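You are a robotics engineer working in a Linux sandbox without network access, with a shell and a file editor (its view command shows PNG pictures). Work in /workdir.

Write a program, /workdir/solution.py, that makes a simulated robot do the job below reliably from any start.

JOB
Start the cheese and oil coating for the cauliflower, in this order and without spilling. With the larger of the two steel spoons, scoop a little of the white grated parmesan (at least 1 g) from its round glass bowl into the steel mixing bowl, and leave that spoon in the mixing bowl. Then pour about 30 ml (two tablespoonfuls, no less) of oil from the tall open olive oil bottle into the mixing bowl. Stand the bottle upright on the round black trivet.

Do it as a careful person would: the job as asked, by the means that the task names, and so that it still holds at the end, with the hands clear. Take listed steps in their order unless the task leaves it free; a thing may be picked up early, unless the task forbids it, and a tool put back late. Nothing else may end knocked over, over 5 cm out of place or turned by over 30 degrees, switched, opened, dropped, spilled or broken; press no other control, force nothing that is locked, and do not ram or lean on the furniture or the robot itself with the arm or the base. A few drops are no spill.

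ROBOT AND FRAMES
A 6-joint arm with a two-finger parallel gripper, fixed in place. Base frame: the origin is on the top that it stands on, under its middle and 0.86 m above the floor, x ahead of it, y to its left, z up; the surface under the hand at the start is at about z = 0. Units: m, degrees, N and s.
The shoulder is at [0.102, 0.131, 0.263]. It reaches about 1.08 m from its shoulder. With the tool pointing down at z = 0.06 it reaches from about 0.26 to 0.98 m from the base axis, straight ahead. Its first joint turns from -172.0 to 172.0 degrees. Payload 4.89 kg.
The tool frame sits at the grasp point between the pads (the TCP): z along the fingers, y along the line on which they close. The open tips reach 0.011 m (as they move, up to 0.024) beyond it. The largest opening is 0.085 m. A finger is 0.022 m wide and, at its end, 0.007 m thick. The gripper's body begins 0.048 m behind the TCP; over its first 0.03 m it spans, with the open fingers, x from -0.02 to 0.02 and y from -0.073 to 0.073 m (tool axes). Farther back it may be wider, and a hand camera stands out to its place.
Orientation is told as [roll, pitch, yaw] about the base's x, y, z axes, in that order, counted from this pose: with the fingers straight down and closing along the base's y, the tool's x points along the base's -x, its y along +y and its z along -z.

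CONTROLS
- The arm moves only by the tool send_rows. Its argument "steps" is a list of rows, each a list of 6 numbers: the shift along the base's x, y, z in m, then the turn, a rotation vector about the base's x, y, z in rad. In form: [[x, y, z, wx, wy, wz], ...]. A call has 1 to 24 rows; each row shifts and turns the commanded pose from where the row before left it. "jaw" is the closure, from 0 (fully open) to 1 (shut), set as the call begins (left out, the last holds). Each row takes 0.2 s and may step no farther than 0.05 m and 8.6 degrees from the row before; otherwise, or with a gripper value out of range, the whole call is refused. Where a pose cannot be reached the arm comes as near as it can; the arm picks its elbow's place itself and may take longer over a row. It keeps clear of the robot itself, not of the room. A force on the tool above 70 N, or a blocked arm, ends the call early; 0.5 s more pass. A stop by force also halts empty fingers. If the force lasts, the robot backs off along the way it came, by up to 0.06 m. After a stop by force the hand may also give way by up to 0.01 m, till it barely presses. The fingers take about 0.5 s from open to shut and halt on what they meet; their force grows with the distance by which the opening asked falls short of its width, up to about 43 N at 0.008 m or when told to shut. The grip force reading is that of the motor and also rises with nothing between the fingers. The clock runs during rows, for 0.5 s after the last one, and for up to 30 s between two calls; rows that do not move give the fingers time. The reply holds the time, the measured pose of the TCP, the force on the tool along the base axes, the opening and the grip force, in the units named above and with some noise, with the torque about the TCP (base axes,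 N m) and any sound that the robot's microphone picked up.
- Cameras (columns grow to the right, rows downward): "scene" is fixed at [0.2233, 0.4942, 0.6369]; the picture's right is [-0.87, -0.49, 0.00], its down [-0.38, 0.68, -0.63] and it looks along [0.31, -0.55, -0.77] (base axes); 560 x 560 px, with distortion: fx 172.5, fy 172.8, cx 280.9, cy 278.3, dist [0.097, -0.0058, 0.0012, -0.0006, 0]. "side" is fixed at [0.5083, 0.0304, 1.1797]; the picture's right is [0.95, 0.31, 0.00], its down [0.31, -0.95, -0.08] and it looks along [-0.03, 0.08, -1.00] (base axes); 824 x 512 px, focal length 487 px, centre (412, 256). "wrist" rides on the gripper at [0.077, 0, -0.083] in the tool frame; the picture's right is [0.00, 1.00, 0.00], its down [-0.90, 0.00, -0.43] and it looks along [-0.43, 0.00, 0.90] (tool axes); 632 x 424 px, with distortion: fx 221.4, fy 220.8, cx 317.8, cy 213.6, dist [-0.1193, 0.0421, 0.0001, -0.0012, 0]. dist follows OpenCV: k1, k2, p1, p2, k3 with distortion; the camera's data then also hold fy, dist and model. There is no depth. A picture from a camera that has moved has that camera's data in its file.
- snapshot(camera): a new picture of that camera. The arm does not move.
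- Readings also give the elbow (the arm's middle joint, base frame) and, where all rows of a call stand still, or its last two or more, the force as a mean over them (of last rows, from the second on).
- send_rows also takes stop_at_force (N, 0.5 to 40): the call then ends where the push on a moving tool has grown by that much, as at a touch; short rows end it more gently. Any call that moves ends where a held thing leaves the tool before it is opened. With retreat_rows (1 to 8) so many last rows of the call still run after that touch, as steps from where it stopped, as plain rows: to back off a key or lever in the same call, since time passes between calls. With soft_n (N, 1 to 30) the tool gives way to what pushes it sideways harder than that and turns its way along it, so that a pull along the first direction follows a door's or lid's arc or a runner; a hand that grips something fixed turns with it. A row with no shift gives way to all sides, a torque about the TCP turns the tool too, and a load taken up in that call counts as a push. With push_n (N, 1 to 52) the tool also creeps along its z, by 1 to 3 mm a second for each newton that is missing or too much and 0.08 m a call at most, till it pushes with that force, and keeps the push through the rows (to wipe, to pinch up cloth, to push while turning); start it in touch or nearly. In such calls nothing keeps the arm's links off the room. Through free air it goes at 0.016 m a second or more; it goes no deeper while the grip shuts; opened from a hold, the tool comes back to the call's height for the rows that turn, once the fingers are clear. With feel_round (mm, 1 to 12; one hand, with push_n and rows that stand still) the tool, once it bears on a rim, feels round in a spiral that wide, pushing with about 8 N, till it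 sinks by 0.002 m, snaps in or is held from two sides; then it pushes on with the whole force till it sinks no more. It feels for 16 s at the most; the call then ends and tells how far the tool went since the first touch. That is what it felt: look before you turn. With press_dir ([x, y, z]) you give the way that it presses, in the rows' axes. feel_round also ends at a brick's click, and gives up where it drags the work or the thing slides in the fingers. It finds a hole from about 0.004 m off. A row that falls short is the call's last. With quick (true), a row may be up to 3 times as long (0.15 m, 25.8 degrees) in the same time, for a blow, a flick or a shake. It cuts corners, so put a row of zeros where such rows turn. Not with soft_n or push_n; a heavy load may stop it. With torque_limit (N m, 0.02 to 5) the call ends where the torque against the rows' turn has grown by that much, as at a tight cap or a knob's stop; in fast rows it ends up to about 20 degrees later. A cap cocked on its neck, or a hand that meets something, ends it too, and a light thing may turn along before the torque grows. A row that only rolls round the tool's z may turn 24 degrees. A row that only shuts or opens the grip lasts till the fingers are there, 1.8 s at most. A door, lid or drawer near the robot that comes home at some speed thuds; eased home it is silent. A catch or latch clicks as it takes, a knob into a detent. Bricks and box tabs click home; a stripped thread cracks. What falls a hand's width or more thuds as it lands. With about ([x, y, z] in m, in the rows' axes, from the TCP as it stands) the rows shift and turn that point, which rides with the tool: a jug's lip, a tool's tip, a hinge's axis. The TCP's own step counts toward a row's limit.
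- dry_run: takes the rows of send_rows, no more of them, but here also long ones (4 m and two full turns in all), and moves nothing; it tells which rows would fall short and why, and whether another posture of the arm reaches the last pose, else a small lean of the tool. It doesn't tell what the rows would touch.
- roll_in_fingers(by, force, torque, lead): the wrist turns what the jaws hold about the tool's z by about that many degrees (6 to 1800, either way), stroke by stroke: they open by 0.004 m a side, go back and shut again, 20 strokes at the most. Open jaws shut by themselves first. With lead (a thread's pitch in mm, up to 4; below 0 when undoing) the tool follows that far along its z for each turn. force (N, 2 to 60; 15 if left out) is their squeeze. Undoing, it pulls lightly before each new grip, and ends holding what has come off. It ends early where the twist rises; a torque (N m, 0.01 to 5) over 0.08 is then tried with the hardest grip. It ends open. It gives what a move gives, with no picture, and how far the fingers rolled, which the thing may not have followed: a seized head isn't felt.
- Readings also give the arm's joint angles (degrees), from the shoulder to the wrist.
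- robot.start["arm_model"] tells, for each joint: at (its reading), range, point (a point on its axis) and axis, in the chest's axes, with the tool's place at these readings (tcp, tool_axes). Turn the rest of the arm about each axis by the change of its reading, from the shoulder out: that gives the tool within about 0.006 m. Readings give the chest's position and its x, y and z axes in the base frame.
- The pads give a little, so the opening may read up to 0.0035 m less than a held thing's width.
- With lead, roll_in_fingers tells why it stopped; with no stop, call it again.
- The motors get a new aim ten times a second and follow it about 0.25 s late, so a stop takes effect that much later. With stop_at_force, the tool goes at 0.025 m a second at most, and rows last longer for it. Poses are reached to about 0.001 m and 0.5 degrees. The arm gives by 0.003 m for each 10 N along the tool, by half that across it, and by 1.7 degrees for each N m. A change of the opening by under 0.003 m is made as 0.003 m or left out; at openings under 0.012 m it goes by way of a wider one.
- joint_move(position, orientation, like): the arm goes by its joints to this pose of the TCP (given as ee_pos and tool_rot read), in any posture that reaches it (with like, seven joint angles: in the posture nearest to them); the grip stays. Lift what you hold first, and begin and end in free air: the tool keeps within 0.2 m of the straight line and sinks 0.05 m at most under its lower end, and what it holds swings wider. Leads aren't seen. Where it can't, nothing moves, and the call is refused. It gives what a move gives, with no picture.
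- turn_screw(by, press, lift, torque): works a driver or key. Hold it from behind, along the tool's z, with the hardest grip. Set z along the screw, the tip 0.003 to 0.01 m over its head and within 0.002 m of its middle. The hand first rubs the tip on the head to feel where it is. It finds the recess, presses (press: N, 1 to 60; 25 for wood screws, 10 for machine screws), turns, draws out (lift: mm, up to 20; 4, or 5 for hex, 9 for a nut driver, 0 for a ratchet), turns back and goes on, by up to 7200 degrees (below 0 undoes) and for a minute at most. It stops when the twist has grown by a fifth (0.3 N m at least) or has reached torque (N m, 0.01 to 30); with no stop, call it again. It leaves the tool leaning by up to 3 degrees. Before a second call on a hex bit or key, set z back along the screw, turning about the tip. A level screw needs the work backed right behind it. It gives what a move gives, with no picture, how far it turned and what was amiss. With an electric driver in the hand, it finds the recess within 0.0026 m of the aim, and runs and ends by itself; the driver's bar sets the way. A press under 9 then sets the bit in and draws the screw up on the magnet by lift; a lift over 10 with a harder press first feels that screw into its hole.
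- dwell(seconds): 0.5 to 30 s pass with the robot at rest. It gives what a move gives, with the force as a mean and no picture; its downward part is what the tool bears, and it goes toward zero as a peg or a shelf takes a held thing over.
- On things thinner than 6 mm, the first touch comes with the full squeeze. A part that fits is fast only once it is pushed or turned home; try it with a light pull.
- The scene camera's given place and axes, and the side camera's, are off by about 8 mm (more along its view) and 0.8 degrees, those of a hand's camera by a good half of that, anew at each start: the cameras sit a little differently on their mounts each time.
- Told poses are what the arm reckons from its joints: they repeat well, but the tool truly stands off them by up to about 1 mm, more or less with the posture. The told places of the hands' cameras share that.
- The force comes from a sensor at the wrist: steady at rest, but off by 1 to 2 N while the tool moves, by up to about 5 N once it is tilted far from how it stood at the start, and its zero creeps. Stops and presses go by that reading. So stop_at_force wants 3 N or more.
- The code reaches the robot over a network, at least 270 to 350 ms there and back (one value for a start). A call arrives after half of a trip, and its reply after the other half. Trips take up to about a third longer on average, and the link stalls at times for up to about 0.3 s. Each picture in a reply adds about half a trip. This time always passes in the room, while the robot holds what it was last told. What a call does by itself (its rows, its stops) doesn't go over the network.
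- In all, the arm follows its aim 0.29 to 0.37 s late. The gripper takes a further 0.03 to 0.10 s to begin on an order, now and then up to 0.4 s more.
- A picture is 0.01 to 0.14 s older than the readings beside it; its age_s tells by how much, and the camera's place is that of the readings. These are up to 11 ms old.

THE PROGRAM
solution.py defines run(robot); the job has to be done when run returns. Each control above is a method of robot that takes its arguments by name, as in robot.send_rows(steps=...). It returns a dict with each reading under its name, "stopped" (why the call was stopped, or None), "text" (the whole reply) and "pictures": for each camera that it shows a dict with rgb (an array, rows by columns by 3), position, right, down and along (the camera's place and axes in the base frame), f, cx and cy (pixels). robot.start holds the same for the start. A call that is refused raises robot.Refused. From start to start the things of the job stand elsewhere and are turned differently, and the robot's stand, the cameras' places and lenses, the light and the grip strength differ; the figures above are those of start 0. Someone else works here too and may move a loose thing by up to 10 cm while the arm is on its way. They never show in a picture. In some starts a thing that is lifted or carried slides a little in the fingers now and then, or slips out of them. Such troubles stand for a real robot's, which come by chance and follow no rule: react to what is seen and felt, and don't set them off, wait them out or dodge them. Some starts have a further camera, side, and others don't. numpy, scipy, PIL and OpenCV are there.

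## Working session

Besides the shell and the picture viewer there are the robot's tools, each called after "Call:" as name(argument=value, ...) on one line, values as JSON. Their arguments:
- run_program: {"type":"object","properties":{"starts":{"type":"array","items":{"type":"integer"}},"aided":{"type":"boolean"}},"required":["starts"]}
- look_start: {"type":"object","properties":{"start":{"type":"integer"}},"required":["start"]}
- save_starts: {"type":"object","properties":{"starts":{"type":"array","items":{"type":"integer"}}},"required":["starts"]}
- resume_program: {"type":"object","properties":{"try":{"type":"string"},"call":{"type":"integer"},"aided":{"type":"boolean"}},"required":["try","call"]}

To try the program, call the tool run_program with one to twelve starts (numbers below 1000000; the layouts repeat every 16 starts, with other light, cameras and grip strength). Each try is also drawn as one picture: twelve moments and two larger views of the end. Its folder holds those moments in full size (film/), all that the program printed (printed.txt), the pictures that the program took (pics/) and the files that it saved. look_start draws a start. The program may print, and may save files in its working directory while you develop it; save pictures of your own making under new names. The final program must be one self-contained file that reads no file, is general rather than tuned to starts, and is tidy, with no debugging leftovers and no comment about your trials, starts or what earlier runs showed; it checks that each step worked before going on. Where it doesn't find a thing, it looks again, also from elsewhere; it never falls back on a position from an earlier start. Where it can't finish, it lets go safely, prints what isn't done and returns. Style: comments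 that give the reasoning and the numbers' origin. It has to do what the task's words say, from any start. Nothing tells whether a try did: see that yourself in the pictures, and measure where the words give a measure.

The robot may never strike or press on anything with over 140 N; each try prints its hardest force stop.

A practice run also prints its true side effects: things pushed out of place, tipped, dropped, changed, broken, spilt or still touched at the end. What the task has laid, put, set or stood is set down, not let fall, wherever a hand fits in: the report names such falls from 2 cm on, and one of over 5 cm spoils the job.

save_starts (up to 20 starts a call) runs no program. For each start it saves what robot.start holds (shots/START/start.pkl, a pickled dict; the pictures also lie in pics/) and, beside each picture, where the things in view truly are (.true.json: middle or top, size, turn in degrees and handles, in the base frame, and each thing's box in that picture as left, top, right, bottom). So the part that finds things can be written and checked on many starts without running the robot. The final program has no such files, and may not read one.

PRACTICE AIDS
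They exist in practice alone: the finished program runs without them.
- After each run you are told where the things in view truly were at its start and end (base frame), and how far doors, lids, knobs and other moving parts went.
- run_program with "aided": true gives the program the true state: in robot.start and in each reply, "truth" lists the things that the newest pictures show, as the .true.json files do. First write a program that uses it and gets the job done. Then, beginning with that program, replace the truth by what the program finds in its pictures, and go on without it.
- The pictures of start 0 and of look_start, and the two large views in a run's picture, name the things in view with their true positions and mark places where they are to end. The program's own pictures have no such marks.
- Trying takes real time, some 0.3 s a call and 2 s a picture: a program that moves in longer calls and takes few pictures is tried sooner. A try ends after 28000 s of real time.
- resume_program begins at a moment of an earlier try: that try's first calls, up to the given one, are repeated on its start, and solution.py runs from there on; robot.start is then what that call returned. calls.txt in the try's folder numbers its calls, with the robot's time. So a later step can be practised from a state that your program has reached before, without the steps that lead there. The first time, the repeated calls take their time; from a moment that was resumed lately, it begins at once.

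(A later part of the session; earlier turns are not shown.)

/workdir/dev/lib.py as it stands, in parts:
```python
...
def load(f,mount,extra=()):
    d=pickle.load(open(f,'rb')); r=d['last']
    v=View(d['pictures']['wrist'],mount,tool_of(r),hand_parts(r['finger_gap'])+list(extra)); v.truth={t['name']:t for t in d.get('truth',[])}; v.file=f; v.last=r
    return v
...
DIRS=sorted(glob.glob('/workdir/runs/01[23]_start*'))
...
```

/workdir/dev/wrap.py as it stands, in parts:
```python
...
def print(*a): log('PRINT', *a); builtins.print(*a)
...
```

```bash
cd /workdir; sed -n 420,560p dev/p2_vis.py; echo -----; cat dev/wrap.py; echo -----; cat dev/lib.py; echo ----; cat dev/e9.py; ls dev
```

```text
    marks = from_above(views, grid, lambda view, pixels: stands_out(view, pixels, step))
    points = band(0, 0.12)
    outside = np.hypot(np.maximum(np.abs(points[:, 1]) - np.interp(points[:, 0], *SPOON_EDGE.T[:2]), 0),
                       np.maximum(np.abs(points[:, 0]) - SPOON_TIP[0], 0))
    parts = [points[(outside == 0) & part] for part in (points[:, 0] < 0.03, points[:, 1] > 0.008, points[:, 1] < -0.008)]
    parts.append(points[(outside > 0.007) & (outside < 0.02)])
    best, azimuths = np.full(marks.shape, -1.0), np.zeros(marks.shape)
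    for azimuth in range(0, 360, 4):
        handle, left, right, around = (gather(marks, part @ turn(UP, azimuth).T, step) for part in parts)
        scores = np.sqrt(np.abs(handle * np.minimum(left, right))) - 1.5 * around
        azimuths[scores > best] = azimuth
        best = np.maximum(best, scores)
    best[np.linalg.norm(grid, axis=2) > 1.05] = -1        # fingers that point down reach no farther
    hits = []
    for cell in peaks(best, 5, 0.03 / step):
        T, score = fit(lambda poses: spoon_score(views, poses), standing(grid[cell], azimuths[cell]),
                       [0.003, 0.003, 0, 2, 0, 0], rounds=7)
        hits.append((T, score + best[cell]))
    return sorted(hits, key=lambda hit: -hit[1])


def find_spoon(views, centre, half):
    return lying_spoons(views, centre, half)[0]


def dark_column(view, feet):
    """How much darker the picture is along upright lines over these feet than to both sides of them."""
    aside = np.cross(feet - view.camera[:3, 3], UP)
    aside *= 0.055 / (np.linalg.norm(aside, axis=-1, keepdims=True) + 1e-6)
    darkness = cv2.erode(blur(np.log(view.rgb[..., [0, 2]].mean(2) + 10), 1), np.ones((3, 3)))    # wipes out the print
    total = seen = 0
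    for height in np.linspace(0.02, 0.12, 6):
        pixels = [view.pixels(feet + height * UP + side * aside) for side in (-1, 0, 1)]
        left, middle, right = (read(darkness, place) for place in pixels)
        free = np.min([read(view.free, place) for place in pixels], 0)
        total, seen = total + free * np.clip(np.minimum(left, right) - middle, -0.2, 0.6), seen + free
    return total / 6, seen / 6


def fit_bottle(views, start, slack, pivot=(0, 0, 0), rounds=9):
    return fit(lambda poses: outline_score(views, lambda view: bottle_outline(view, poses)), start, slack, pivot, rounds)


def find_bottle(views, centre, half):
    """The standing bottle: a dark column of oil in all views, and the contours of its glass."""
    step = 0.008
    grid = level_grid(flat(centre), half, step)
    dark, seen = np.sum([dark_column(view, grid) for view in views], 0)
    scores = blur(dark / (seen + 0.5), 1)
    fits = [(fit_bottle(views, standing(grid[cell], azimuth), [0.006, 0.006, 0, 10, 0, 0]), scores[cell])
            for cell in peaks(scores, 3, 0.06 / step) for azimuth in (0, 30, 60)]
    return best_of((T, score + darker) for (T, score), darker in fits)


# Each finder with the score that it must reach: about two thirds of what the true thing gets.
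FINDERS = {'mixing bowl': (find_bowl, 0.38), 'parmesan': (find_parmesan, 0.2), 'trivet': (find_trivet, 0.3),
           'bottle': (find_bottle, 0.62), 'spoon': (find_spoon, 0.58)}


# ---------------------------------------------------------------- the oil

def facing_label(views, bottle):
    """The same pose, turned by quarter turns so that its x axis comes out of the front label."""
    wall = box([BOTTLE_WIDTH / 2], np.linspace(-0.018, 0.018, 13), np.linspace(0.02, 0.115, 20))
    turned = [bottle @ pose(np.zeros(3), turn(UP, 90 * quarter)) for quarter in range(4)]
    green, light, seen = np.zeros((3, 4))
    for quarter, T in enumerate(turned):
        for view in views:
            toward, pixels = flat(view.camera[:3, 3] - T[:3, 3]), view.pixels(apply(T, wall))
            share = read(view.free, pixels).mean() * max(toward @ T[:3, 0] / np.linalg.norm(toward) - 0.4, 0)
            green[quarter] += share * greenness(view, pixels).mean()
            light[quarter] += share * (np.median(read(view.grey, pixels)) - np.median(view.grey) + 0.6)
            seen[quarter] += share
    # The front label is green, the back one white; oil is over 0.6 darker (in logs) than the room.
    green, light = green / (seen + 0.02), light / (seen + 0.02)
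    return turned[np.argmax(green + np.roll(light, 2) - np.roll(np.abs(green), 1) - np.roll(np.abs(green), -1))], green, light


def surface_match(view, bottle, levels):
    """For each oil level: the summed edge match of the surface's rim, and how many of its strokes show."""
    rim = strokes(bottle_section(0.1, np.radians(np.arange(5, 370, 10)), BOTTLE_WALL) * [1, 1, 0], 0.002)
    rim = rim - (rim @ bottle[2, :3])[..., None] * UP / bottle[2, 2]                   # level in the room
    outline = apply(bottle, rim + levels[:, None, None, None] * UP)
    match, free = edge_match(view, outline)
    eye, pixels = apply(np.linalg.inv(bottle), view.camera[:3, 3]), view.pixels(outline.mean(-2))
    for side, (half, top) in LABELS.items():
        if side * eye[0] > BOTTLE_WIDTH / 2:
            label = box([side * BOTTLE_WIDTH / 2], (-half, half), (0.01, top))
            free = free * read(view.free_of([apply(bottle, label)]), pixels)
    # An edge with green right under it belongs to a label that shows through the glass.
    label_edge = greenness(view, view.pixels(outline.mean(-2) - 0.0015 * UP))
    return (match * free * (1 - label_edge)).sum(-1), free.sum(-1)


def oil_level(sightings, lowest, highest):
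    """The oil's height in the bottle and its score, from pairs of a view and the bottle's pose in it."""
    levels = np.arange(lowest, highest, 0.0001)
    match, seen = np.sum([surface_match(view, bottle, levels) for view, bottle in sightings], 0)
    scores = gaussian_filter1d(match / (seen + 15), 7)    # joins the two flanks of the bright meniscus
    return levels[np.argmax(scores)], scores.max()


class Oil:
    """How much the bottle holds and how it runs out, from its inner shape in slices."""

    # The stream in ml/s is RATE * (excess - HELD_BACK) ** POWER, where excess is the ml above the lip.
    RATE, HELD_BACK, POWER = 0.0167, 40.0, 1.3

    def __init__(self):
        cell, lip = 0.0005, 0.0105
        heights, across = np.meshgrid(np.arange(0.008, BOTTLE_HEIGHT, cell), np.arange(-0.03, 0.03, cell) + cell / 2,
                                      indexing='ij')
        half, corner = (np.interp(heights, BOTTLE_SHAPE[:, 0], BOTTLE_SHAPE[:, k]) - BOTTLE_WALL for k in (1, 2))
        into_corner = np.maximum(np.abs(across) - half + corner, 0)
        widths = 2 * (half - corner + np.sqrt(np.maximum(corner ** 2 - into_corner ** 2, 0))) * (np.abs(across) < half)
        volumes = widths * cell ** 2 * 1e6
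        self.levels, self.filled = heights[:, 0], np.cumsum(volumes.sum(1))
        self.tilts = np.arange(60, 100, 0.5)
        self.kept = np.array([volumes[(heights - BOTTLE_HEIGHT) * cos(tilt) < (across - lip) * sin(tilt)].sum()
                              for tilt in self.tilts])

    def volume(self, level):
        return np.interp(level, self.levels, self.filled)

    def level(self, volume):
        return np.interp(volume, self.filled, self.levels)

    def tilt_for(self, volume, excess):
        return np.interp(excess - volume, -self.kept, self.tilts)

    def run_out(self, volume, tilt):
        """Seconds and the ml that have left by then, at a steady tilt."""
        excess, gone = volume - np.interp(tilt, self.tilts, self.kept), np.arange(0, 60, 0.5)
        rates = self.RATE * np.maximum(excess - gone - self.HELD_BACK, 10) ** self.POWER
        return np.concatenate([[0], np.cumsum(0.5 / rates[:-1])]), gone
-----


# ---- DEV WRAPPER
import builtins, pickle, time as _time, warnings
warnings.filterwarnings('ignore')
np.set_printoptions(precision=4, suppress=True, linewidth=200)
_L = open('log.txt', 'w'); _T0 = _time.time()
def log(*a): builtins.print(*a, file=_L, flush=True)
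def print(*a): log('PRINT', *a); builtins.print(*a)
class _Proxy:
    def __init__(s, r): s._r = r; s.start = r.start; s.Refused = r.Refused; s.n = 0; s.last = r.start; s.tag = ''; s.truth = {}; s._t(r.start)
    def _t(s, rep):
        for t in rep.get('truth', []): s.truth[t['name']] = t
    def __getattr__(s, name):
        f = getattr(s._r, name)
        def g(**k):
            s.n += 1
            try: rep = f(**k)
            except s._r.Refused as e:
                log('#%d %s REFUSED %s' % (s.n, name, e)); raise
            s._t(rep)
            if name == 'snapshot':
                d = dict(rep); d['last'] = {a: b for a, b in s.last.items() if a not in ('pictures', 'truth')}; d['tag'] = s.tag
                pickle.dump(d, open('v%03d%s.pkl' % (s.n, s.tag), 'wb')); log('#%d snap %s' % (s.n, s.tag))
            elif 'ee_pos' in rep:
                s.last = rep
                log('#%d %s%s t=%.1f real=%d p=%s q=%s F=%s gap=%s %s %s' % (s.n, name, len(k['steps']) if 'steps' in k else '', rep['time'], _time.time() - _T0, rep['ee_pos'], [int(x) for x in rep['joint angles']], rep.get('mean force', rep['force']), rep['finger_gap'], rep['stopped'] or '', rep.get('sound', '')))
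            return rep
        return g
_run = run
def run(robot):
    global PROXY
    PROXY = _Proxy(robot); _run(PROXY)
-----
import pickle,glob,sys,time,warnings,os
warnings.filterwarnings('ignore')
exec(open('/workdir/dev/p1_arm.py').read()+open('/workdir/dev/p2_vis.py').read())
np.set_printoptions(precision=4, suppress=True, linewidth=200)
sys.path.insert(0,'/workdir/dev'); from mos import mosaic
def tool_of(r): return pose(r['ee_pos'],Rotation.from_euler('xyz', r['tool_rot'], degrees=True).as_matrix() @ TOOL_AT_ZERO)
def load(f,mount,extra=()):
    d=pickle.load(open(f,'rb')); r=d['last']
    v=View(d['pictures']['wrist'],mount,tool_of(r),hand_parts(r['finger_gap'])+list(extra)); v.truth={t['name']:t for t in d.get('truth',[])}; v.file=f; v.last=r
    return v
def views(d,tag,mount): return [load(f,mount) for f in sorted(glob.glob(d+'/v*_'+tag+'.pkl'))]
def truth(vs):
    t={}
    for v in vs: t.update(v.truth)
    return t
DIRS=sorted(glob.glob('/workdir/runs/01[23]_start*'))
def mount_of(d):
    f=d+'/mount.npy'
    if not os.path.exists(f):
        m=np.eye(4); calibrate(views(d,'survey',m),m); np.save(f,m)
    return np.load(f)
def bgr(v): return v.rgb[:,:,::-1].astype(np.uint8).copy()
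def show(ims,cols,sc=1,names=None): cv2.imwrite('/workdir/pics/m.png',mosaic(ims,cols,sc,names))
def dots(im,px,col=(0,0,255),sc=1):
    for p in px.reshape(-1,2): cv2.circle(im,(int((p[0]+.5)*sc*16-8),int((p[1]+.5)*sc*16-8)),12,col,-1,cv2.LINE_AA,4)
    return im
----
def run(robot):
    a = Arm(robot); tr = robot.truth
    def snap(tag): robot.tag = '_' + tag; robot.snapshot(camera='wrist')
    def c(n): return flat(tr[n]['centre'])
    def posts(): return [(*c('olive oil bottle')[:2], 0.045, 0.29), (*c('small mixing bowl')[:2], 0.08, 0.08)]
    def ok(T, post=USUAL):
        q = joints_for(T, post)
        return q is not None and clearance(np.vstack([links(q)[1], carried(T, hand_balls(0.085))]), posts()) > 0.02
    def visit(cands, tag):
        for T in cands:
            if ok(T, a.posture):
                p = a.swing_to(T)
                if all(ok(x, a.posture) for x in p):
                    a.follow(p); snap(tag); return True
                U = shifted(a.aim, UP * max(0, 0.37 - a.aim[2, 3]))
                if ok(U, a.posture): a.follow([U])
                p = a.swing_to(T)
                if all(ok(x, a.posture) for x in p):
                    a.follow(p); snap(tag); return True
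        log('no view', tag)
    a.follow([shifted(a.aim, UP * (0.45 - a.aim[2, 3]))])
    S = [(-70, 0.42, 0.56, 28), (-42, 0.48, 0.50, 38), (-14, 0.36, 0.58, 26), (14, 0.48, 0.50, 38), (42, 0.36, 0.54, 24), (70, 0.36, 0.52, 20)]
    if a.joints[0] > -20: S = S[::-1]
    for az, r, z, sl in S:
        visit([viewpoint(r * heading(az) + z * UP, az, 0, sl)], 'survey')
    b = c('olive oil bottle'); rad = azimuth_of(b - SHOULDER)
    for d in (-40, 0, 40):
        visit([viewpoint(b + 0.1 * UP, rad + d * k, dist, sl) for k in (1, 0.75) for dist, sl in ((0.43, 40), (0.48, 46), (0.55, 52))], 'bottle')
    for n, dist in (('trivet', 0.35), ('spoon', 0.33), ('spoon', 0.24), ('small mixing bowl', 0.33), ('parmesan bowl', 0.26)):
        p = c(n); r = azimuth_of(p - SHOULDER) + (0 if dist != 0.24 else 70)
        visit([viewpoint(p, r + d, dist + e, sl) for e in (0, 0.1) for sl in (8, 20, 30) for d in (0, -35, 35, -70, -140)], n.split()[0])
    b = c('olive oil bottle'); az = rad + wrap(tr['olive oil bottle']['yaw'] - rad, 90)
    a.follow(a.swing_to(pose(0.55 * heading(rad) + 0.45 * UP, fingers_down(rad))))
    a.change_posture(pose(0.65 * heading(rad) + 0.45 * UP, fingers_level(rad)), FLIPPED)
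    for back, z, d in ((0.2, 0.22, 12), (0.13, 0.16, 0)):
        visit([pose(b - back * heading(az + d) + z * UP, fingers_level(az + d))], 'level')
    T = pose(b + 0.125 * UP, fingers_level(az))
    a.follow([shifted(T, -0.06 * heading(az) + 0.01 * UP), T], 0.1); snap('grasp')
base0.py
e1.py
e2.py
e3.py
e4.py
e5.py
e6.py
e7.py
e8.py
e9.py
lib.py
mos.py
p1_arm.py
p2_old.py
p2_vis.py
t1.py
t10.py
t11.py
t12.py
t2.py
t3.py
t4.py
t5.py
t6.py
t7.py
t8.py
t9.py
vis0.py
wrap.py
```

View /workdir/start0/pics/000_side.png

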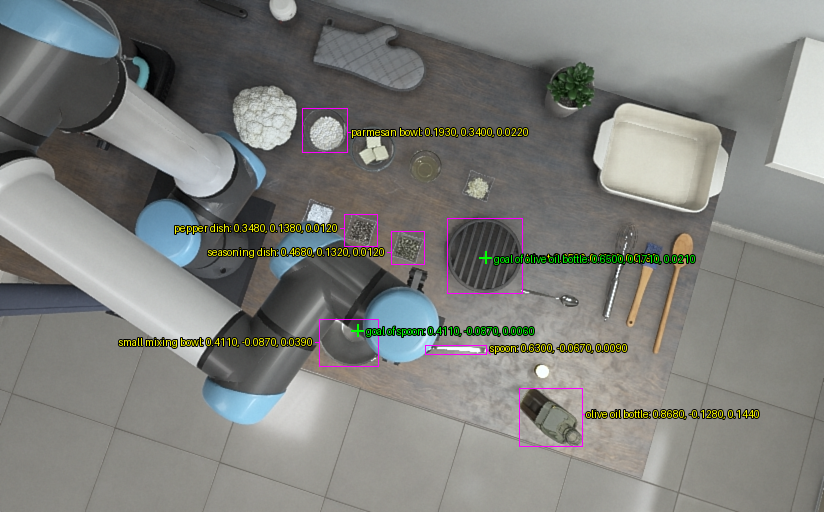

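```bash
cd /workdir/dev; cat > t13.py <<'E'
from lib import *
L=[]
for d in DIRS:
    t={}
    for f in sorted(glob.glob(d+'/v*.pkl')):
        for x in pickle.load(open(f,'rb')).get('truth',[]): t[x['name']]=x
    L.append(t)
    print(d[-3:], int(d[-3:])%16, ' | '.join('%s %.3f %.3f y%d'%(n[:6],t[n]['centre'][0],t[n]['centre'][1],t[n].get('yaw',0)) for n in ('spoon','parmesan bowl','small mixing bowl','olive oil bottle','trivet')))
print(L[0].keys()); 
for k,v in L[0].items(): print(v)
pickle.dump(L,open('layouts.pkl','wb'))
E
python3 t13.py; cat e7.py; cat e8.py; ls ../runs
```

```text
100 4 spoon 0.585 -0.069 y131 | parmes 0.193 0.340 y0 | small  0.368 -0.121 y150 | olive  0.847 0.051 y-124 | trivet 0.660 0.190 y0
101 5 spoon 0.684 -0.072 y-80 | parmes 0.193 0.340 y0 | small  0.384 -0.039 y8 | olive  0.853 0.034 y14 | trivet 0.660 0.190 y0
102 6 spoon 0.597 -0.006 y-119 | parmes 0.193 0.340 y0 | small  0.383 -0.104 y-71 | olive  0.845 0.032 y-105 | trivet 0.660 0.190 y0
103 7 spoon 0.700 -0.605 y-97 | parmes 0.660 -0.038 y-45 | small  0.448 -0.487 y83 | olive  0.790 -0.723 y108 | trivet 0.884 -0.473 y-45
104 8 spoon 0.885 -0.063 y45 | parmes 0.495 0.321 y180 | small  0.664 -0.049 y127 | olive  1.035 -0.063 y-114 | trivet 0.948 0.185 y-179
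105 9 spoon 0.648 -0.491 y-65 | parmes 0.624 -0.003 y-45 | small  0.468 -0.371 y25 | olive  0.729 -0.735 y-122 | trivet 0.849 -0.438 y-45
106 10 spoon 0.451 -0.520 y20 | parmes 0.377 0.103 y-45 | small  0.216 -0.286 y167 | olive  0.636 -0.677 y61 | trivet 0.601 -0.332 y-45
107 11 spoon 0.639 -0.529 y-123 | parmes 0.660 -0.038 y-45 | small  0.510 -0.398 y73 | olive  0.727 -0.789 y-28 | trivet 0.884 -0.473 y-45
108 12 spoon 0.680 0.001 y-23 | parmes 0.188 0.353 y1 | small  0.391 -0.103 y122 | olive  0.852 0.194 y-104 | trivet 0.660 0.190 y0
109 13 spoon 0.357 -0.520 y-136 | parmes 0.386 0.109 y-42 | small  0.208 -0.311 y166 | olive  0.751 -0.423 y-43 | trivet 0.521 -0.364 y49
110 14 spoon 0.688 -0.581 y139 | parmes 0.695 -0.073 y-45 | small  0.458 -0.516 y-142 | olive  0.719 -0.798 y115 | trivet 0.919 -0.509 y-45
111 15 spoon 0.603 0.026 y27 | parmes 0.193 0.340 y0 | small  0.386 -0.054 y-1 | olive  0.863 0.039 y17 | trivet 0.660 0.190 y0
112 0 spoon 0.630 -0.067 y-167 | parmes 0.193 0.340 y0 | small  0.411 -0.087 y-88 | olive  0.868 -0.128 y-15 | trivet 0.650 0.171 y-89
113 1 spoon 0.376 -0.484 y-54 | parmes 0.377 0.103 y-45 | small  0.210 -0.305 y-33 | olive  0.659 -0.671 y-125 | trivet 0.533 -0.329 y-46
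114 2 spoon 0.544 -0.626 y-9 | parmes 0.624 -0.003 y-45 | small  0.457 -0.372 y106 | olive  0.781 -0.690 y121 | trivet 0.779 -0.429 y46
115 3 spoon 0.908 -0.067 y-124 | parmes 0.493 0.390 y0 | small  0.658 -0.027 y-74 | olive  1.060 0.032 y116 | trivet 0.916 0.211 y-99
dict_keys(['spoon', 'parmesan bowl', 'small mixing bowl', 'olive oil bottle', 'trivet', 'seasoning dish', 'butter pat', 'butter bowl', 'cauliflower', 'teaspoon', 'garlic dish', 'lid', 'whisk', 'glass oil cup', 'pepper dish', 'salt dish', 'oven glove', 'dial', 'kitchen timer', 'pastry brush', 'wooden spoon'])
{'name': 'spoon', 'centre': [0.585, -0.069, 0.009], 'size': [0.189, 0.039, 0.018], 'yaw': 131.0, 'tilt': 0, 'foot_top_z': [0.0, 0.018], 'handles': [[0.602, -0.089, 0.008]]}
{'name': 'parmesan bowl', 'centre': [0.193, 0.34, 0.022], 'size': [0.106, 0.106, 0.044], 'yaw': 0.0, 'tilt': 0, 'foot_top_z': [0.0, 0.044]}
{'name': 'small mixing bowl', 'centre': [0.368, -0.121, 0.039], 'size': [0.161, 0.159, 0.078], 'yaw': 150.0, 'tilt': 0, 'foot_top_z': [0.0, 0.078]}
{'name': 'olive oil bottle', 'centre': [0.847, 0.051, 0.144], 'size': [0.062, 0.062, 0.288], 'yaw': -124.0, 'tilt': 0, 'foot_top_z': [0.0, 0.288]}
{'name': 'trivet', 'centre': [0.66, 0.19, 0.009], 'size': [0.18, 0.18, 0.018], 'yaw': 0.0, 'tilt': 0, 'foot_top_z': [0.0, 0.018]}
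{'name': 'seasoning dish', 'centre': [0.468, 0.132, 0.012], 'size': [0.06, 0.06, 0.025], 'yaw': -1.0, 'tilt': 0, 'foot_top_z': [0.0, 0.025]}
{'name': 'butter pat', 'centre': [0.335, 0.332, 0.016], 'corners': [[0.338, 0.352, 0.013], [0.314, 0.333, 0.017], [0.331, 0.312, 0.019], [0.356, 0.33, 0.012]], 'top_z': 0.027}
{'name': 'butter bowl', 'centre': [0.319, 0.33, 0.021], 'size': [0.108, 0.108, 0.043], 'yaw': 0.0, 'tilt': 0, 'foot_top_z': [0.0, 0.043]}
{'name': 'cauliflower', 'centre': [0.045, 0.326, 0.052], 'size': [0.148, 0.155, 0.105], 'yaw': 0.0, 'tilt': 0, 'foot_top_z': [0.0, 0.105]}
{'name': 'teaspoon', 'centre': [0.83, 0.125, 0.007], 'size': [0.14, 0.029, 0.014], 'yaw': 4.0, 'tilt': 0, 'foot_top_z': [0.0, 0.014], 'handles': [[0.811, 0.124, 0.007]]}
{'name': 'garlic dish', 'centre': [0.587, 0.326, 0.012], 'size': [0.06, 0.06, 0.025], 'yaw': -3.0, 'tilt': 0, 'foot_top_z': [0.0, 0.025]}
{'name': 'lid', 'centre': [0.86, -0.05, 0.01], 'size': [0.033, 0.033, 0.02], 'yaw': 0.0, 'tilt': 0, 'foot_top_z': [0.0, 0.02]}
{'name': 'whisk', 'centre': [0.965, 0.23, 0.023], 'size': [0.245, 0.048, 0.045], 'yaw': 92.0, 'tilt': 0, 'foot_top_z': [0.0, 0.045], 'handles': [[0.969, 0.162, 0.012]]}
{'name': 'glass oil cup', 'centre': [0.451, 0.328, 0.022], 'size': [0.08, 0.08, 0.044], 'yaw': 0.0, 'tilt': 0, 'foot_top_z': [0.0, 0.044]}
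{'name': 'pepper dish', 'centre': [0.348, 0.138, 0.012], 'size': [0.06, 0.06, 0.025], 'yaw': 0.0, 'tilt': 0, 'foot_top_z': [0.0, 0.025]}
{'name': 'salt dish', 'centre': [0.24, 0.14, 0.012], 'size': [0.06, 0.06, 0.025], 'yaw': -1.0, 'tilt': 0, 'foot_top_z': [0.0, 0.025]}
{'name': 'oven glove', 'centre': [0.239, 0.571, 0.014], 'size': [0.272, 0.152, 0.028], 'yaw': 2.0, 'tilt': 0, 'foot_top_z': [0.0, 0.028]}
{'name': 'dial', 'centre': [0.0, 0.6, 0.048], 'moves': 'turns', 'axis': [0.0, 0.0, -1.0], 'pivot': [0.0, 0.6, 0.039], 'now': 0.0, 'shut_open': [0.0, 355.0]}
{'name': 'kitchen timer', 'centre': [0.0, 0.6, 0.017], 'size': [0.062, 0.062, 0.034], 'yaw': 0.0, 'tilt': 0, 'foot_top_z': [0.0, 0.035]}
{'name': 'pastry brush', 'centre': [1.035, 0.22, 0.006], 'size': [0.206, 0.036, 0.011], 'yaw': 88.0, 'tilt': 0, 'foot_top_z': [0.0, 0.011], 'handles': [[1.034, 0.181, 0.005]]}
{'name': 'wooden spoon', 'centre': [1.105, 0.22, 0.008], 'size': [0.299, 0.048, 0.016], 'yaw': 91.0, 'tilt': 0, 'foot_top_z': [0.0, 0.016], 'handles': [[1.106, 0.161, 0.006]]}
def inv(T): return np.linalg.inv(T)
def spoon_pose(tip, az, pitch=0., roll=0.):
    return pose(tip, rot(UP, az) @ rot([0, 1, 0], pitch) @ rot([1, 0, 0], roll))
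def run(robot):
    a = Arm(robot); tr = truth(robot.start)
    sp = np.array(tr['spoon']['centre']) * [1, 1, 0]; yaw = tr['spoon']['yaw']
    b = 15
    R = down(yaw + 180, -b)
    tips = sp - 0.033 * hd(yaw) + UP * (0.0007 + 0.011 * np.sin(np.radians(b)))
    T = pose(tips - 0.024 * R[:, 2], R)
    a.move(pose(T[:3, 3] + 0.1 * UP, R), jaw=0.62); 
    a.move(pose(T[:3, 3] + 0.02 * UP, R)); a.move(T, v=0.005); a.snap('g0')
    a.rows([a.cmd] * 3, jaw=1.0); a.snap('g1')
    G = inv(spoon_pose(sp + 0.0945 * hd(yaw) + 0.012 * UP, yaw)) @ T
    a.move(pose(T[:3, 3] + 0.2 * UP, R), v=0.015); a.snap('g2'); print(truth(a.last)['spoon'])
    pb = np.array(tr['parmesan bowl']['centre']) * [1, 1, 0]
    az = 130
    def S(r, z, p): return spoon_pose(pb + r * hd(az) + z * UP, az, p) @ G
    a.move(S(0, 0.2, 20)); a.move(S(-0.015, 0.06, 55), v=0.02, w=5); a.snap('h0'); print(truth(a.last)['spoon'])
    a.move(S(-0.015, 0.03, 55), v=0.005); a.snap('h00'); print(truth(a.last)['spoon'])
    key = np.array([[-0.015, 0.03, 55], [-0.008, 0.012, 52], [0.006, 0.009, 42], [0.020, 0.011, 30], [0.032, 0.021, 18], [0.038, 0.036, 8], [0.036, 0.052, 0]])
    t = np.linspace(0, len(key) - 1, 25)[1:]
    a.rows([S(*[np.interp(x, np.arange(len(key)), key[:, k]) for k in range(3)]) for x in t]); a.snap('h1')
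    a.move(S(0.03, 0.08, 0), v=0.005); a.snap('h2'); print(truth(a.last)['spoon'])
    a.move(S(0.02, 0.12, -3), v=0.005)
    mb = np.array(tr['small mixing bowl']['centre']) * [1, 1, 0]
    az2 = 90
    def M(r, z, p, roll=0): return spoon_pose(mb + r * hd(az2) + z * UP, az2, p, roll) @ G
    a.move(M(0.03, 0.125, -3), v=0.01, w=2); a.snap('m0')
    a.move(M(0.03, 0.085, 5), v=0.005, w=2)
    a.move(M(0.015, 0.04, 28), v=0.005, w=2); a.snap('m1')
    a.move(M(0.008, 0.012, 38), v=0.003, w=2); a.snap('m2'); print(truth(a.last)['spoon'])
    a.rows([a.cmd] * 3, jaw=0.7); a.snap('m3'); print(truth(a.last)['spoon'])
    T = a.cmd.copy(); T[:3, 3] -= 0.05 * T[:3, 2]; a.move(T, v=0.01)
    a.move(look(mb, az2 + 180, 0.25), jaw=0); a.snap('m4'); print(truth(a.last)['spoon'])
def run(robot):
    a = Arm(robot); tr = truth(robot.start)
    V = [(-0.033, 15, 1.0), (-0.02, 6, 1.0), (-0.02, 6, 0.93), (0.0, 8, 1.0)]
    k = int(os.getcwd().split('start')[-1]) // 16
    sp0 = np.array(tr['spoon']['centre']) * [1, 1, 0]
    for s, b, jaw in V[k % 4:] + V[:k % 4]:
        tr = truth(a.rep)
        sp = np.array(tr['spoon']['centre']) * [1, 1, 0]; yaw = tr['spoon']['yaw']
        R = down(yaw + 180, -b)
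        tips = sp + s * hd(yaw) + UP * (0.0005 + 0.011 * np.sin(np.radians(b)))
        T = pose(tips - 0.024 * R[:, 2], R)
        a.move(pose(T[:3, 3] + 0.03 * UP, R), jaw=0.62); a.move(T, v=0.008)
        a.rows([a.cmd] * 3, jaw=jaw)
        out = []
        c0 = (inv(a.T) @ np.r_[truth(a.rep)['spoon']['centre'], 1])[:3]
        def log(tag):
            t = truth(a.rep)['spoon']; c = (inv(a.T) @ np.r_[t['centre'], 1])[:3] - c0
            out.append('%s %d,%d,%d t%d g%.1f' % (tag, *np.round(c * 1000), t['tilt'], a.rep['finger_gap'] * 1000))
            return a.rep['finger_gap'] > 0.002
        log('shut F%d' % a.rep['gripper_force'])
        U = pose(T[:3, 3] + 0.1 * UP, R)
        for tag, P, v, w in (('up', pose(T[:3, 3] + 0.03 * UP, R), 0.005, 3), ('up2', U, 0.015, 3), ('rest', U, 0.005, 3), ('tilt', pose(U[:3, 3] + 0.06 * UP, R @ rot([0, 1, 0], -50)), 0.02, 6), ('back', U, 0.02, 6),
                             ('side', pose(U[:3, 3] + [0, 0.2, 0], R), 0.04, 6), ('back', U, 0.04, 6)):
            a.move(P, v=v, w=w)
            if not log(tag): break
        else:
            a.move(pose(T[:3, 3] + 0.004 * UP, R), v=0.01)
        a.rows([a.cmd] * 3, jaw=0.62)
        a.move(pose(a.cmd[:3, 3] + 0.03 * UP, R))
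        print('@', s, b, jaw, ' | '.join(out))
002_start0
003_start0
004_start0
005_start0
005_start4
005_start5
005_start6
006_start0
007_start0
008_start0
009_start0
010_start0
010_start16
010_start32
011_start0
011_start16
011_start32
011_start48
011_start64
011_start80
012_start100
012_start101
012_start102
012_start103
012_start104
012_start105
012_start106
012_start107
013_start108
013_start109
013_start110
013_start111
013_start112
013_start113
013_start114
013_start115
```

```bash
cd /workdir; ls runs/007_start0 runs/007_start0/film runs/007_start0/pics | head -80; cat dev/e5.py; cat dev/mos.py; cat runs/007_start0/printed.txt | head -60
```

```text
runs/007_start0:
calls.txt
film
film.png
log.txt
p72.pkl
p86.pkl
p87.pkl
pics
printed.txt
s86.pkl
s87.pkl
side.pkl
solution.py
t86.pkl
t87.pkl
u0.pkl
u1.pkl

runs/007_start0/film:
00_0s.png
01_18s.png
02_31s.png
03_50s.png
04_61s.png
05_76s.png
06_86s.png
07_102s.png
08_115s.png
09_132s.png
10_142s.png
11_160s.png

runs/007_start0/pics:
025_wrist.json
025_wrist.png
029_wrist.json
029_wrist.png
100_wrist.json
100_wrist.png
101_scene.json
101_scene.png
102_side.json
102_side.png
117_wrist.json
117_wrist.png
118_scene.json
118_scene.png
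119_side.json
119_side.png
136_wrist.json
136_wrist.png
137_side.json
137_side.png
def run(robot):
    a = Arm(robot)
    b = np.array([0.868, -0.128, 0]); az = -15; mb = np.array([0.411, -0.087, 0])
    a.cmd = pose(b + 0.2 * UP, side(az))
    paz = -40.; L = 0.288 - 0.115
    def P(t, z=0.16):
        R = side(paz, 0, t)
        return pose(mb + z * UP - L * R[:, 0], R)
    up = pose(P(80)[:3, 3] * [1, 1, 0] + 0.25 * UP, side(paz))
    a.move(pose(b + 0.25 * UP, side(az)), v=0.01)
    a.move(up, v=0.015, w=3)
    dw(a, 1, 1, 'up'); a.snap('u0'); print(truth(a.last)['olive oil bottle'])
    a.move(P(45, 0.30), v=0.015, w=3)
    a.move(P(72, 0.20), v=0.01, w=2); a.snap('p72')
    lost = 0
    for t in np.arange(73, 95, 1.):
        a.move(P(t, 0.2 - 0.004 * min(t - 72, 10)))
        f = [dw(a, 0.5, 1, t)['mean force'][2] for i in range(3)]
        d = f[-1] - f[0]
        if d > 0.04:
            a.snap('p%d' % t); a.snap('s%d' % t, 'scene'); a.snap('t%d' % t, 'side')
            for i in range(8): f.append(dw(a, 0.5, 1, t)['mean force'][2])
            lost += f[-1] - f[0]
            if lost > 0.25: break
    a.move(P(72, 0.20), v=0.01, w=2); dw(a, 1, 1, 'back')
    a.move(P(45, 0.30), v=0.015, w=3)
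    a.move(up, v=0.015, w=3)
    dw(a, 1, 1, 'up'); a.snap('u1'); print(truth(a.last)['olive oil bottle'])
    a.snap('side', 'side')
import sys,pickle,cv2,numpy as np
def load(f):
    if f.endswith('.pkl'):
        d=pickle.load(open(f,'rb')); p=d['pictures'] if 'pictures' in d else {'a':d}
        p=p.get('wrist') or list(p.values())[0]
        return p['rgb'][:,:,::-1].copy()
    return cv2.imread(f)
def mosaic(ims,cols,sc=1,names=None):
    ims=[cv2.resize(i,None,fx=sc,fy=sc,interpolation=cv2.INTER_AREA if sc<1 else cv2.INTER_CUBIC) for i in ims]
    h=max(i.shape[0] for i in ims);w=max(i.shape[1] for i in ims)
    ims=[cv2.copyMakeBorder(i,0,h-i.shape[0],0,w-i.shape[1],0) for i in ims]
    if names:
        for i,n in zip(ims,names): cv2.putText(i,n,(3,14),0,0.45,(0,255,255),1)
    while len(ims)%cols: ims.append(np.zeros_like(ims[0]))
    return np.vstack([np.hstack(ims[i:i+cols]) for i in range(0,len(ims),cols)])
if __name__=='__main__':
    cols=int(sys.argv[1]); sc=float(sys.argv[2]); fs=sys.argv[3:]
    cv2.imwrite('/workdir/pics/m.png',mosaic([load(f) for f in fs],cols,sc,[f.replace('runs/','').replace('pics/','')[:-4] for f in fs]))
```

```bash
cd /workdir; python3 dev/mos.py 2 1 runs/007_start0/p86.pkl runs/007_start0/p87.pkl runs/007_start0/s87.pkl runs/007_start0/film/08_115s.png; cat runs/007_start0/log.txt | tail -75 | cut -c1-170
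```

```text
  dwell 74.0 54.0 [1.25, 1.09, -2.15] [0.09, 0.56, -0.13] [-90.0, 16.0, 50.0] 0.0612 
rows 1 t 55.2 err [-0.5131  0.39   -0.1243] [-0.01  0.14 -0.03] q [  12.4   31.4    0.   135.7   77.  -142.5   75.1] F [1.5, 0.9, -1.3] gap 0.0612 42.8 None 
  dwell 75.0 56.6 [1.51, 0.93, -1.64] [0.14, 0.63, -0.19] [-89.9, 15.1, 50.0] 0.0612 
  dwell 75.0 57.9 [1.53, 0.93, -1.61] [0.16, 0.66, -0.16] [-89.9, 15.1, 50.0] 0.0612 
  dwell 75.0 59.2 [1.54, 0.91, -1.64] [0.16, 0.65, -0.14] [-89.9, 15.1, 50.0] 0.0612 
rows 1 t 60.5 err [-1.1991 -0.1891 -0.4475] [ 0.   0.  -0.1] q [  12.4   31.7    0.   135.8   77.5 -142.5   76. ] F [1.6, 1.0, -0.9] gap 0.0612 43.0 None 
  dwell 76.0 61.9 [1.76, 1.14, -1.08] [0.18, 0.68, -0.16] [-90.1, 14.0, 49.9] 0.0612 
  dwell 76.0 63.2 [1.74, 1.16, -1.12] [0.2, 0.71, -0.2] [-90.1, 14.0, 49.9] 0.0612 
  dwell 76.0 64.6 [1.78, 1.14, -1.1] [0.17, 0.68, -0.15] [-90.1, 14.0, 49.9] 0.0612 
rows 1 t 65.7 err [-0.5521 -0.2291 -0.3835] [-0.09  0.2  -0.02] q [  12.5   31.9    0.   135.5   77.4 -142.5   76.9] F [1.4, 1.1, -1.0] gap 0.0612 42.1 None 
  dwell 77.0 67.0 [1.6, 1.04, -0.88] [0.19, 0.71, -0.19] [-89.9, 13.2, 50.0] 0.0612 
  dwell 77.0 68.3 [1.6, 1.04, -0.9] [0.19, 0.71, -0.18] [-89.9, 13.2, 50.0] 0.0612 
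  dwell 77.0 69.7 [1.6, 1.03, -0.86] [0.19, 0.7, -0.18] [-89.9, 13.2, 50.0] 0.0612 
rows 1 t 70.9 err [-0.0722 -0.3297 -0.6313] [ 0.06  0.07 -0.02] q [  12.5   32.2    0.   135.3   77.3 -142.6   78.2] F [1.4, 0.6, -1.1] gap 0.0612 42.5 None 
  dwell 78.0 72.2 [1.56, 0.72, -1.15] [0.2, 0.69, -0.08] [-89.9, 12.0, 50.0] 0.0612 
  dwell 78.0 73.5 [1.5, 0.69, -1.14] [0.18, 0.67, -0.15] [-89.9, 12.0, 50.0] 0.0612 
  dwell 78.0 74.9 [1.57, 0.74, -1.15] [0.2, 0.7, -0.16] [-89.9, 12.0, 50.0] 0.0612 
rows 1 t 76.1 err [-1.1592  0.3092  0.31  ] [ 0.06  0.08 -0.02] q [  12.7   32.2    0.   135.3   77.3 -142.7   79.1] F [1.1, 0.6, -1.3] gap 0.0612 42.6 None 
  dwell 79.0 77.4 [0.98, 0.33, -1.17] [0.18, 0.69, -0.08] [-89.8, 11.0, 50.0] 0.0612 
  dwell 79.0 78.7 [0.98, 0.31, -1.18] [0.16, 0.66, -0.06] [-89.8, 11.0, 50.0] 0.0612 
  dwell 79.0 80.0 [0.99, 0.32, -1.17] [0.18, 0.69, -0.01] [-89.8, 11.0, 50.0] 0.0612 
rows 1 t 81.2 err [-0.7128  0.3877  0.1411] [ 0.05  0.22 -0.03] q [  12.8   32.4    0.   135.1   77.3 -142.8   80.2] F [1.7, 0.6, -1.7] gap 0.0612 42.8 None 
  dwell 80.0 82.5 [1.66, 0.69, -1.56] [0.15, 0.64, -0.13] [-89.8, 10.0, 49.9] 0.0612 
  dwell 80.0 83.9 [1.66, 0.69, -1.57] [0.15, 0.64, -0.18] [-89.8, 10.0, 50.0] 0.0612 
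  dwell 80.0 85.2 [1.7, 0.71, -1.56] [0.13, 0.6, -0.15] [-89.8, 10.0, 49.9] 0.0612 
rows 1 t 86.5 err [-1.0332 -0.0941 -0.0368] [ 0.06  0.08 -0.12] q [  12.8   32.8    0.   135.2   77.9 -142.8   81.1] F [1.5, 0.9, -1.9] gap 0.0612 42.4 None 
  dwell 81.0 87.8 [1.51, 0.85, -2.06] [0.09, 0.56, -0.14] [-89.9, 8.9, 49.9] 0.0612 
  dwell 81.0 89.2 [1.52, 0.83, -2.04] [0.12, 0.59, -0.16] [-89.9, 8.9, 49.9] 0.0612 
  dwell 81.0 90.5 [1.5, 0.81, -2.09] [0.11, 0.57, -0.12] [-89.9, 8.9, 49.9] 0.0612 
rows 1 t 91.7 err [-0.22   -0.036   0.0769] [-0.28 -0.02 -0.07] q [  12.8   33.2    0.   135.    78.6 -142.9   81.6] F [1.2, 0.9, -1.4] gap 0.0612 42.6 None 
  dwell 82.0 93.0 [0.94, 0.76, -1.59] [0.17, 0.62, -0.12] [-90.2, 8.2, 49.9] 0.0612 
  dwell 82.0 94.3 [0.92, 0.75, -1.58] [0.14, 0.6, -0.09] [-90.2, 8.2, 49.9] 0.0612 
  dwell 82.0 95.6 [0.95, 0.74, -1.57] [0.15, 0.6, -0.1] [-90.2, 8.2, 49.9] 0.0612 
rows 1 t 96.8 err [-0.7734 -0.4379 -0.6166] [ 0.14  0.01 -0.11] q [  12.8   32.5    0.   135.    77.3 -142.9   83.3] F [1.1, 0.6, -2.2] gap 0.0612 42.3 None 
  dwell 83.0 98.2 [1.05, 0.32, -1.95] [0.13, 0.57, -0.06] [-89.9, 6.9, 49.9] 0.0612 
  dwell 83.0 99.5 [1.06, 0.37, -1.97] [0.14, 0.58, -0.06] [-89.9, 6.9, 49.9] 0.0612 
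  dwell 83.0 100.8 [1.02, 0.36, -1.96] [0.13, 0.57, -0.06] [-89.9, 6.9, 49.9] 0.0612 
rows 1 t 102.0 err [-0.8931 -0.5997 -0.1166] [ 0.13  0.15 -0.12] q [  12.8   31.8    0.   135.    76.4 -142.9   84.3] F [1.3, 1.2, -2.3] gap 0.0612 42.5 None 
  dwell 84.0 103.3 [1.51, 1.01, -2.28] [0.11, 0.54, -0.22] [-89.8, 6.0, 49.9] 0.0612 
  dwell 84.0 104.7 [1.49, 1.03, -2.28] [0.11, 0.53, -0.19] [-89.8, 6.0, 49.9] 0.0612 
  dwell 84.0 106.0 [1.57, 1.01, -2.32] [0.11, 0.54, -0.18] [-89.8, 6.0, 49.9] 0.0612 
rows 1 t 107.2 err [-0.1791 -0.4214 -0.3221] [-0.22  0.05 -0.09] q [  12.9   31.5    0.   135.    76.7 -142.9   84.6] F [1.4, 0.9, -2.2] gap 0.0612 42.7 None 
  dwell 85.0 108.7 [1.49, 0.76, -2.0] [0.14, 0.56, -0.15] [-90.1, 5.2, 49.9] 0.0612 
  dwell 85.0 110.0 [1.47, 0.77, -2.0] [0.14, 0.57, -0.16] [-90.1, 5.2, 49.9] 0.0612 
  dwell 85.0 111.3 [1.46, 0.8, -1.99] [0.13, 0.56, -0.16] [-90.1, 5.2, 49.9] 0.0612 
rows 1 t 112.5 err [-1.0314 -0.0029  0.0679] [-0.15  0.13 -0.1 ] q [  13.    30.8    0.   135.    75.8 -143.    85.8] F [1.7, 1.1, -2.1] gap 0.0612 42.5 None 
  dwell 86.0 113.8 [1.81, 0.99, -2.28] [0.11, 0.53, -0.19] [-90.1, 4.1, 49.9] 0.0612 
  dwell 86.0 115.2 [1.84, 0.96, -2.23] [0.12, 0.53, -0.19] [-90.1, 4.1, 49.9] 0.0612 
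  dwell 86.0 116.5 [1.79, 0.96, -2.23] [0.1, 0.52, -0.19] [-90.1, 4.1, 49.9] 0.0612 
  dwell 86.0 119.3 [1.81, 0.95, -2.22] [0.13, 0.54, -0.18] [-90.1, 4.1, 49.9] 0.0612 
  dwell 86.0 120.6 [1.85, 0.93, -2.2] [0.12, 0.52, -0.24] [-90.1, 4.1, 49.9] 0.0612 
  dwell 86.0 121.9 [1.81, 0.94, -2.18] [0.11, 0.51, -0.21] [-90.1, 4.1, 49.9] 0.0612 
  dwell 86.0 123.2 [1.82, 0.92, -2.16] [0.11, 0.52, -0.19] [-90.1, 4.1, 49.9] 0.0612 
  dwell 86.0 124.5 [1.82, 0.93, -2.17] [0.13, 0.52, -0.21] [-90.1, 4.1, 49.9] 0.0612 
  dwell 86.0 125.8 [1.82, 0.95, -2.16] [0.13, 0.53, -0.22] [-90.1, 4.1, 49.9] 0.0612 
  dwell 86.0 127.2 [1.82, 0.95, -2.13] [0.1, 0.51, -0.19] [-90.1, 4.1, 49.9] 0.0612 
  dwell 86.0 128.5 [1.79, 0.94, -2.11] [0.13, 0.54, -0.18] [-90.1, 4.1, 49.9] 0.0612 
rows 1 t 129.7 err [-1.1499  0.1559 -0.0459] [-0.01  0.14 -0.01] q [  13.    30.2    0.   135.    75.1 -143.1   87. ] F [1.6, 1.1, -1.8] gap 0.0612 42.9 None 
  dwell 87.0 131.0 [1.59, 1.12, -1.62] [0.12, 0.54, -0.2] [-89.9, 3.1, 50.0] 0.0612 
  dwell 87.0 132.3 [1.61, 1.1, -1.56] [0.17, 0.58, -0.15] [-89.9, 3.1, 50.0] 0.0612 
  dwell 87.0 133.6 [1.6, 1.09, -1.54] [0.14, 0.57, -0.2] [-89.9, 3.1, 50.0] 0.0612 
  dwell 87.0 136.4 [1.61, 1.08, -1.47] [0.16, 0.59, -0.19] [-89.9, 3.1, 50.0] 0.0612 
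  dwell 87.0 137.7 [1.59, 1.08, -1.46] [0.15, 0.56, -0.19] [-89.9, 3.1, 50.0] 0.0612 
  dwell 87.0 139.0 [1.6, 1.08, -1.42] [0.13, 0.55, -0.16] [-89.9, 3.1, 50.0] 0.0612 
  dwell 87.0 140.3 [1.6, 1.1, -1.41] [0.16, 0.58, -0.15] [-89.9, 3.1, 50.0] 0.0612 
  dwell 87.0 141.7 [1.56, 1.08, -1.38] [0.17, 0.6, -0.18] [-89.9, 3.1, 50.0] 0.0612 
  dwell 87.0 143.0 [1.55, 1.09, -1.39] [0.14, 0.56, -0.17] [-89.9, 3.1, 50.0] 0.0612 
  dwell 87.0 144.3 [1.59, 1.08, -1.38] [0.16, 0.59, -0.17] [-89.9, 3.1, 49.9] 0.0612 
  dwell 87.0 145.7 [1.59, 1.1, -1.37] [0.14, 0.57, -0.16] [-89.9, 3.1, 50.0] 0.0612 
rows 8 t 148.3 err [-1.2596 -0.1394 -0.2401] [ 0.28  0.02 -0.16] q [  12.1   30.6    0.   136.2   76.6 -142.2   72.4] F [1.5, 1.1, -1.2] gap 0.0612 42.7 None 
  dwell back 150.1 [1.34, 0.83, -1.28] [0.12, 0.64, -0.12] [-89.8, 18.1, 49.9] 0.0612 
rows 9 t 153.1 err [-1.4319 -0.3098 -0.1705] [-0.01 -0.17  0.04] q [   6.3   22.2    0.   143.3   75.8 -136.3   44.9] F [1.8, 1.1, -1.8] gap 0.0612 42.7 None 
rows 15 t 157.0 err [-0.5128  0.4877 -0.6   ] [-0.06 -0.29 -0.1 ] q [  12.8   13.3    0.   133.6   57.4 -143.    -0.3] F [1.3, 0.6, -1.0] gap 0.0612 42.9 None 
  dwell up 158.8 [1.3, 0.33, -1.31] [0.21, 0.52, -0.08] [110.9, 89.7, -109.3] 0.0612 
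{'name': 'olive oil bottle', 'centre': [0.521, 0.043, 0.27], 'size': [0.062, 0.062, 0.288], 'yaw': -40.0, 'tilt': 1, 'foot_top_z': [0.125, 0.414]}
```

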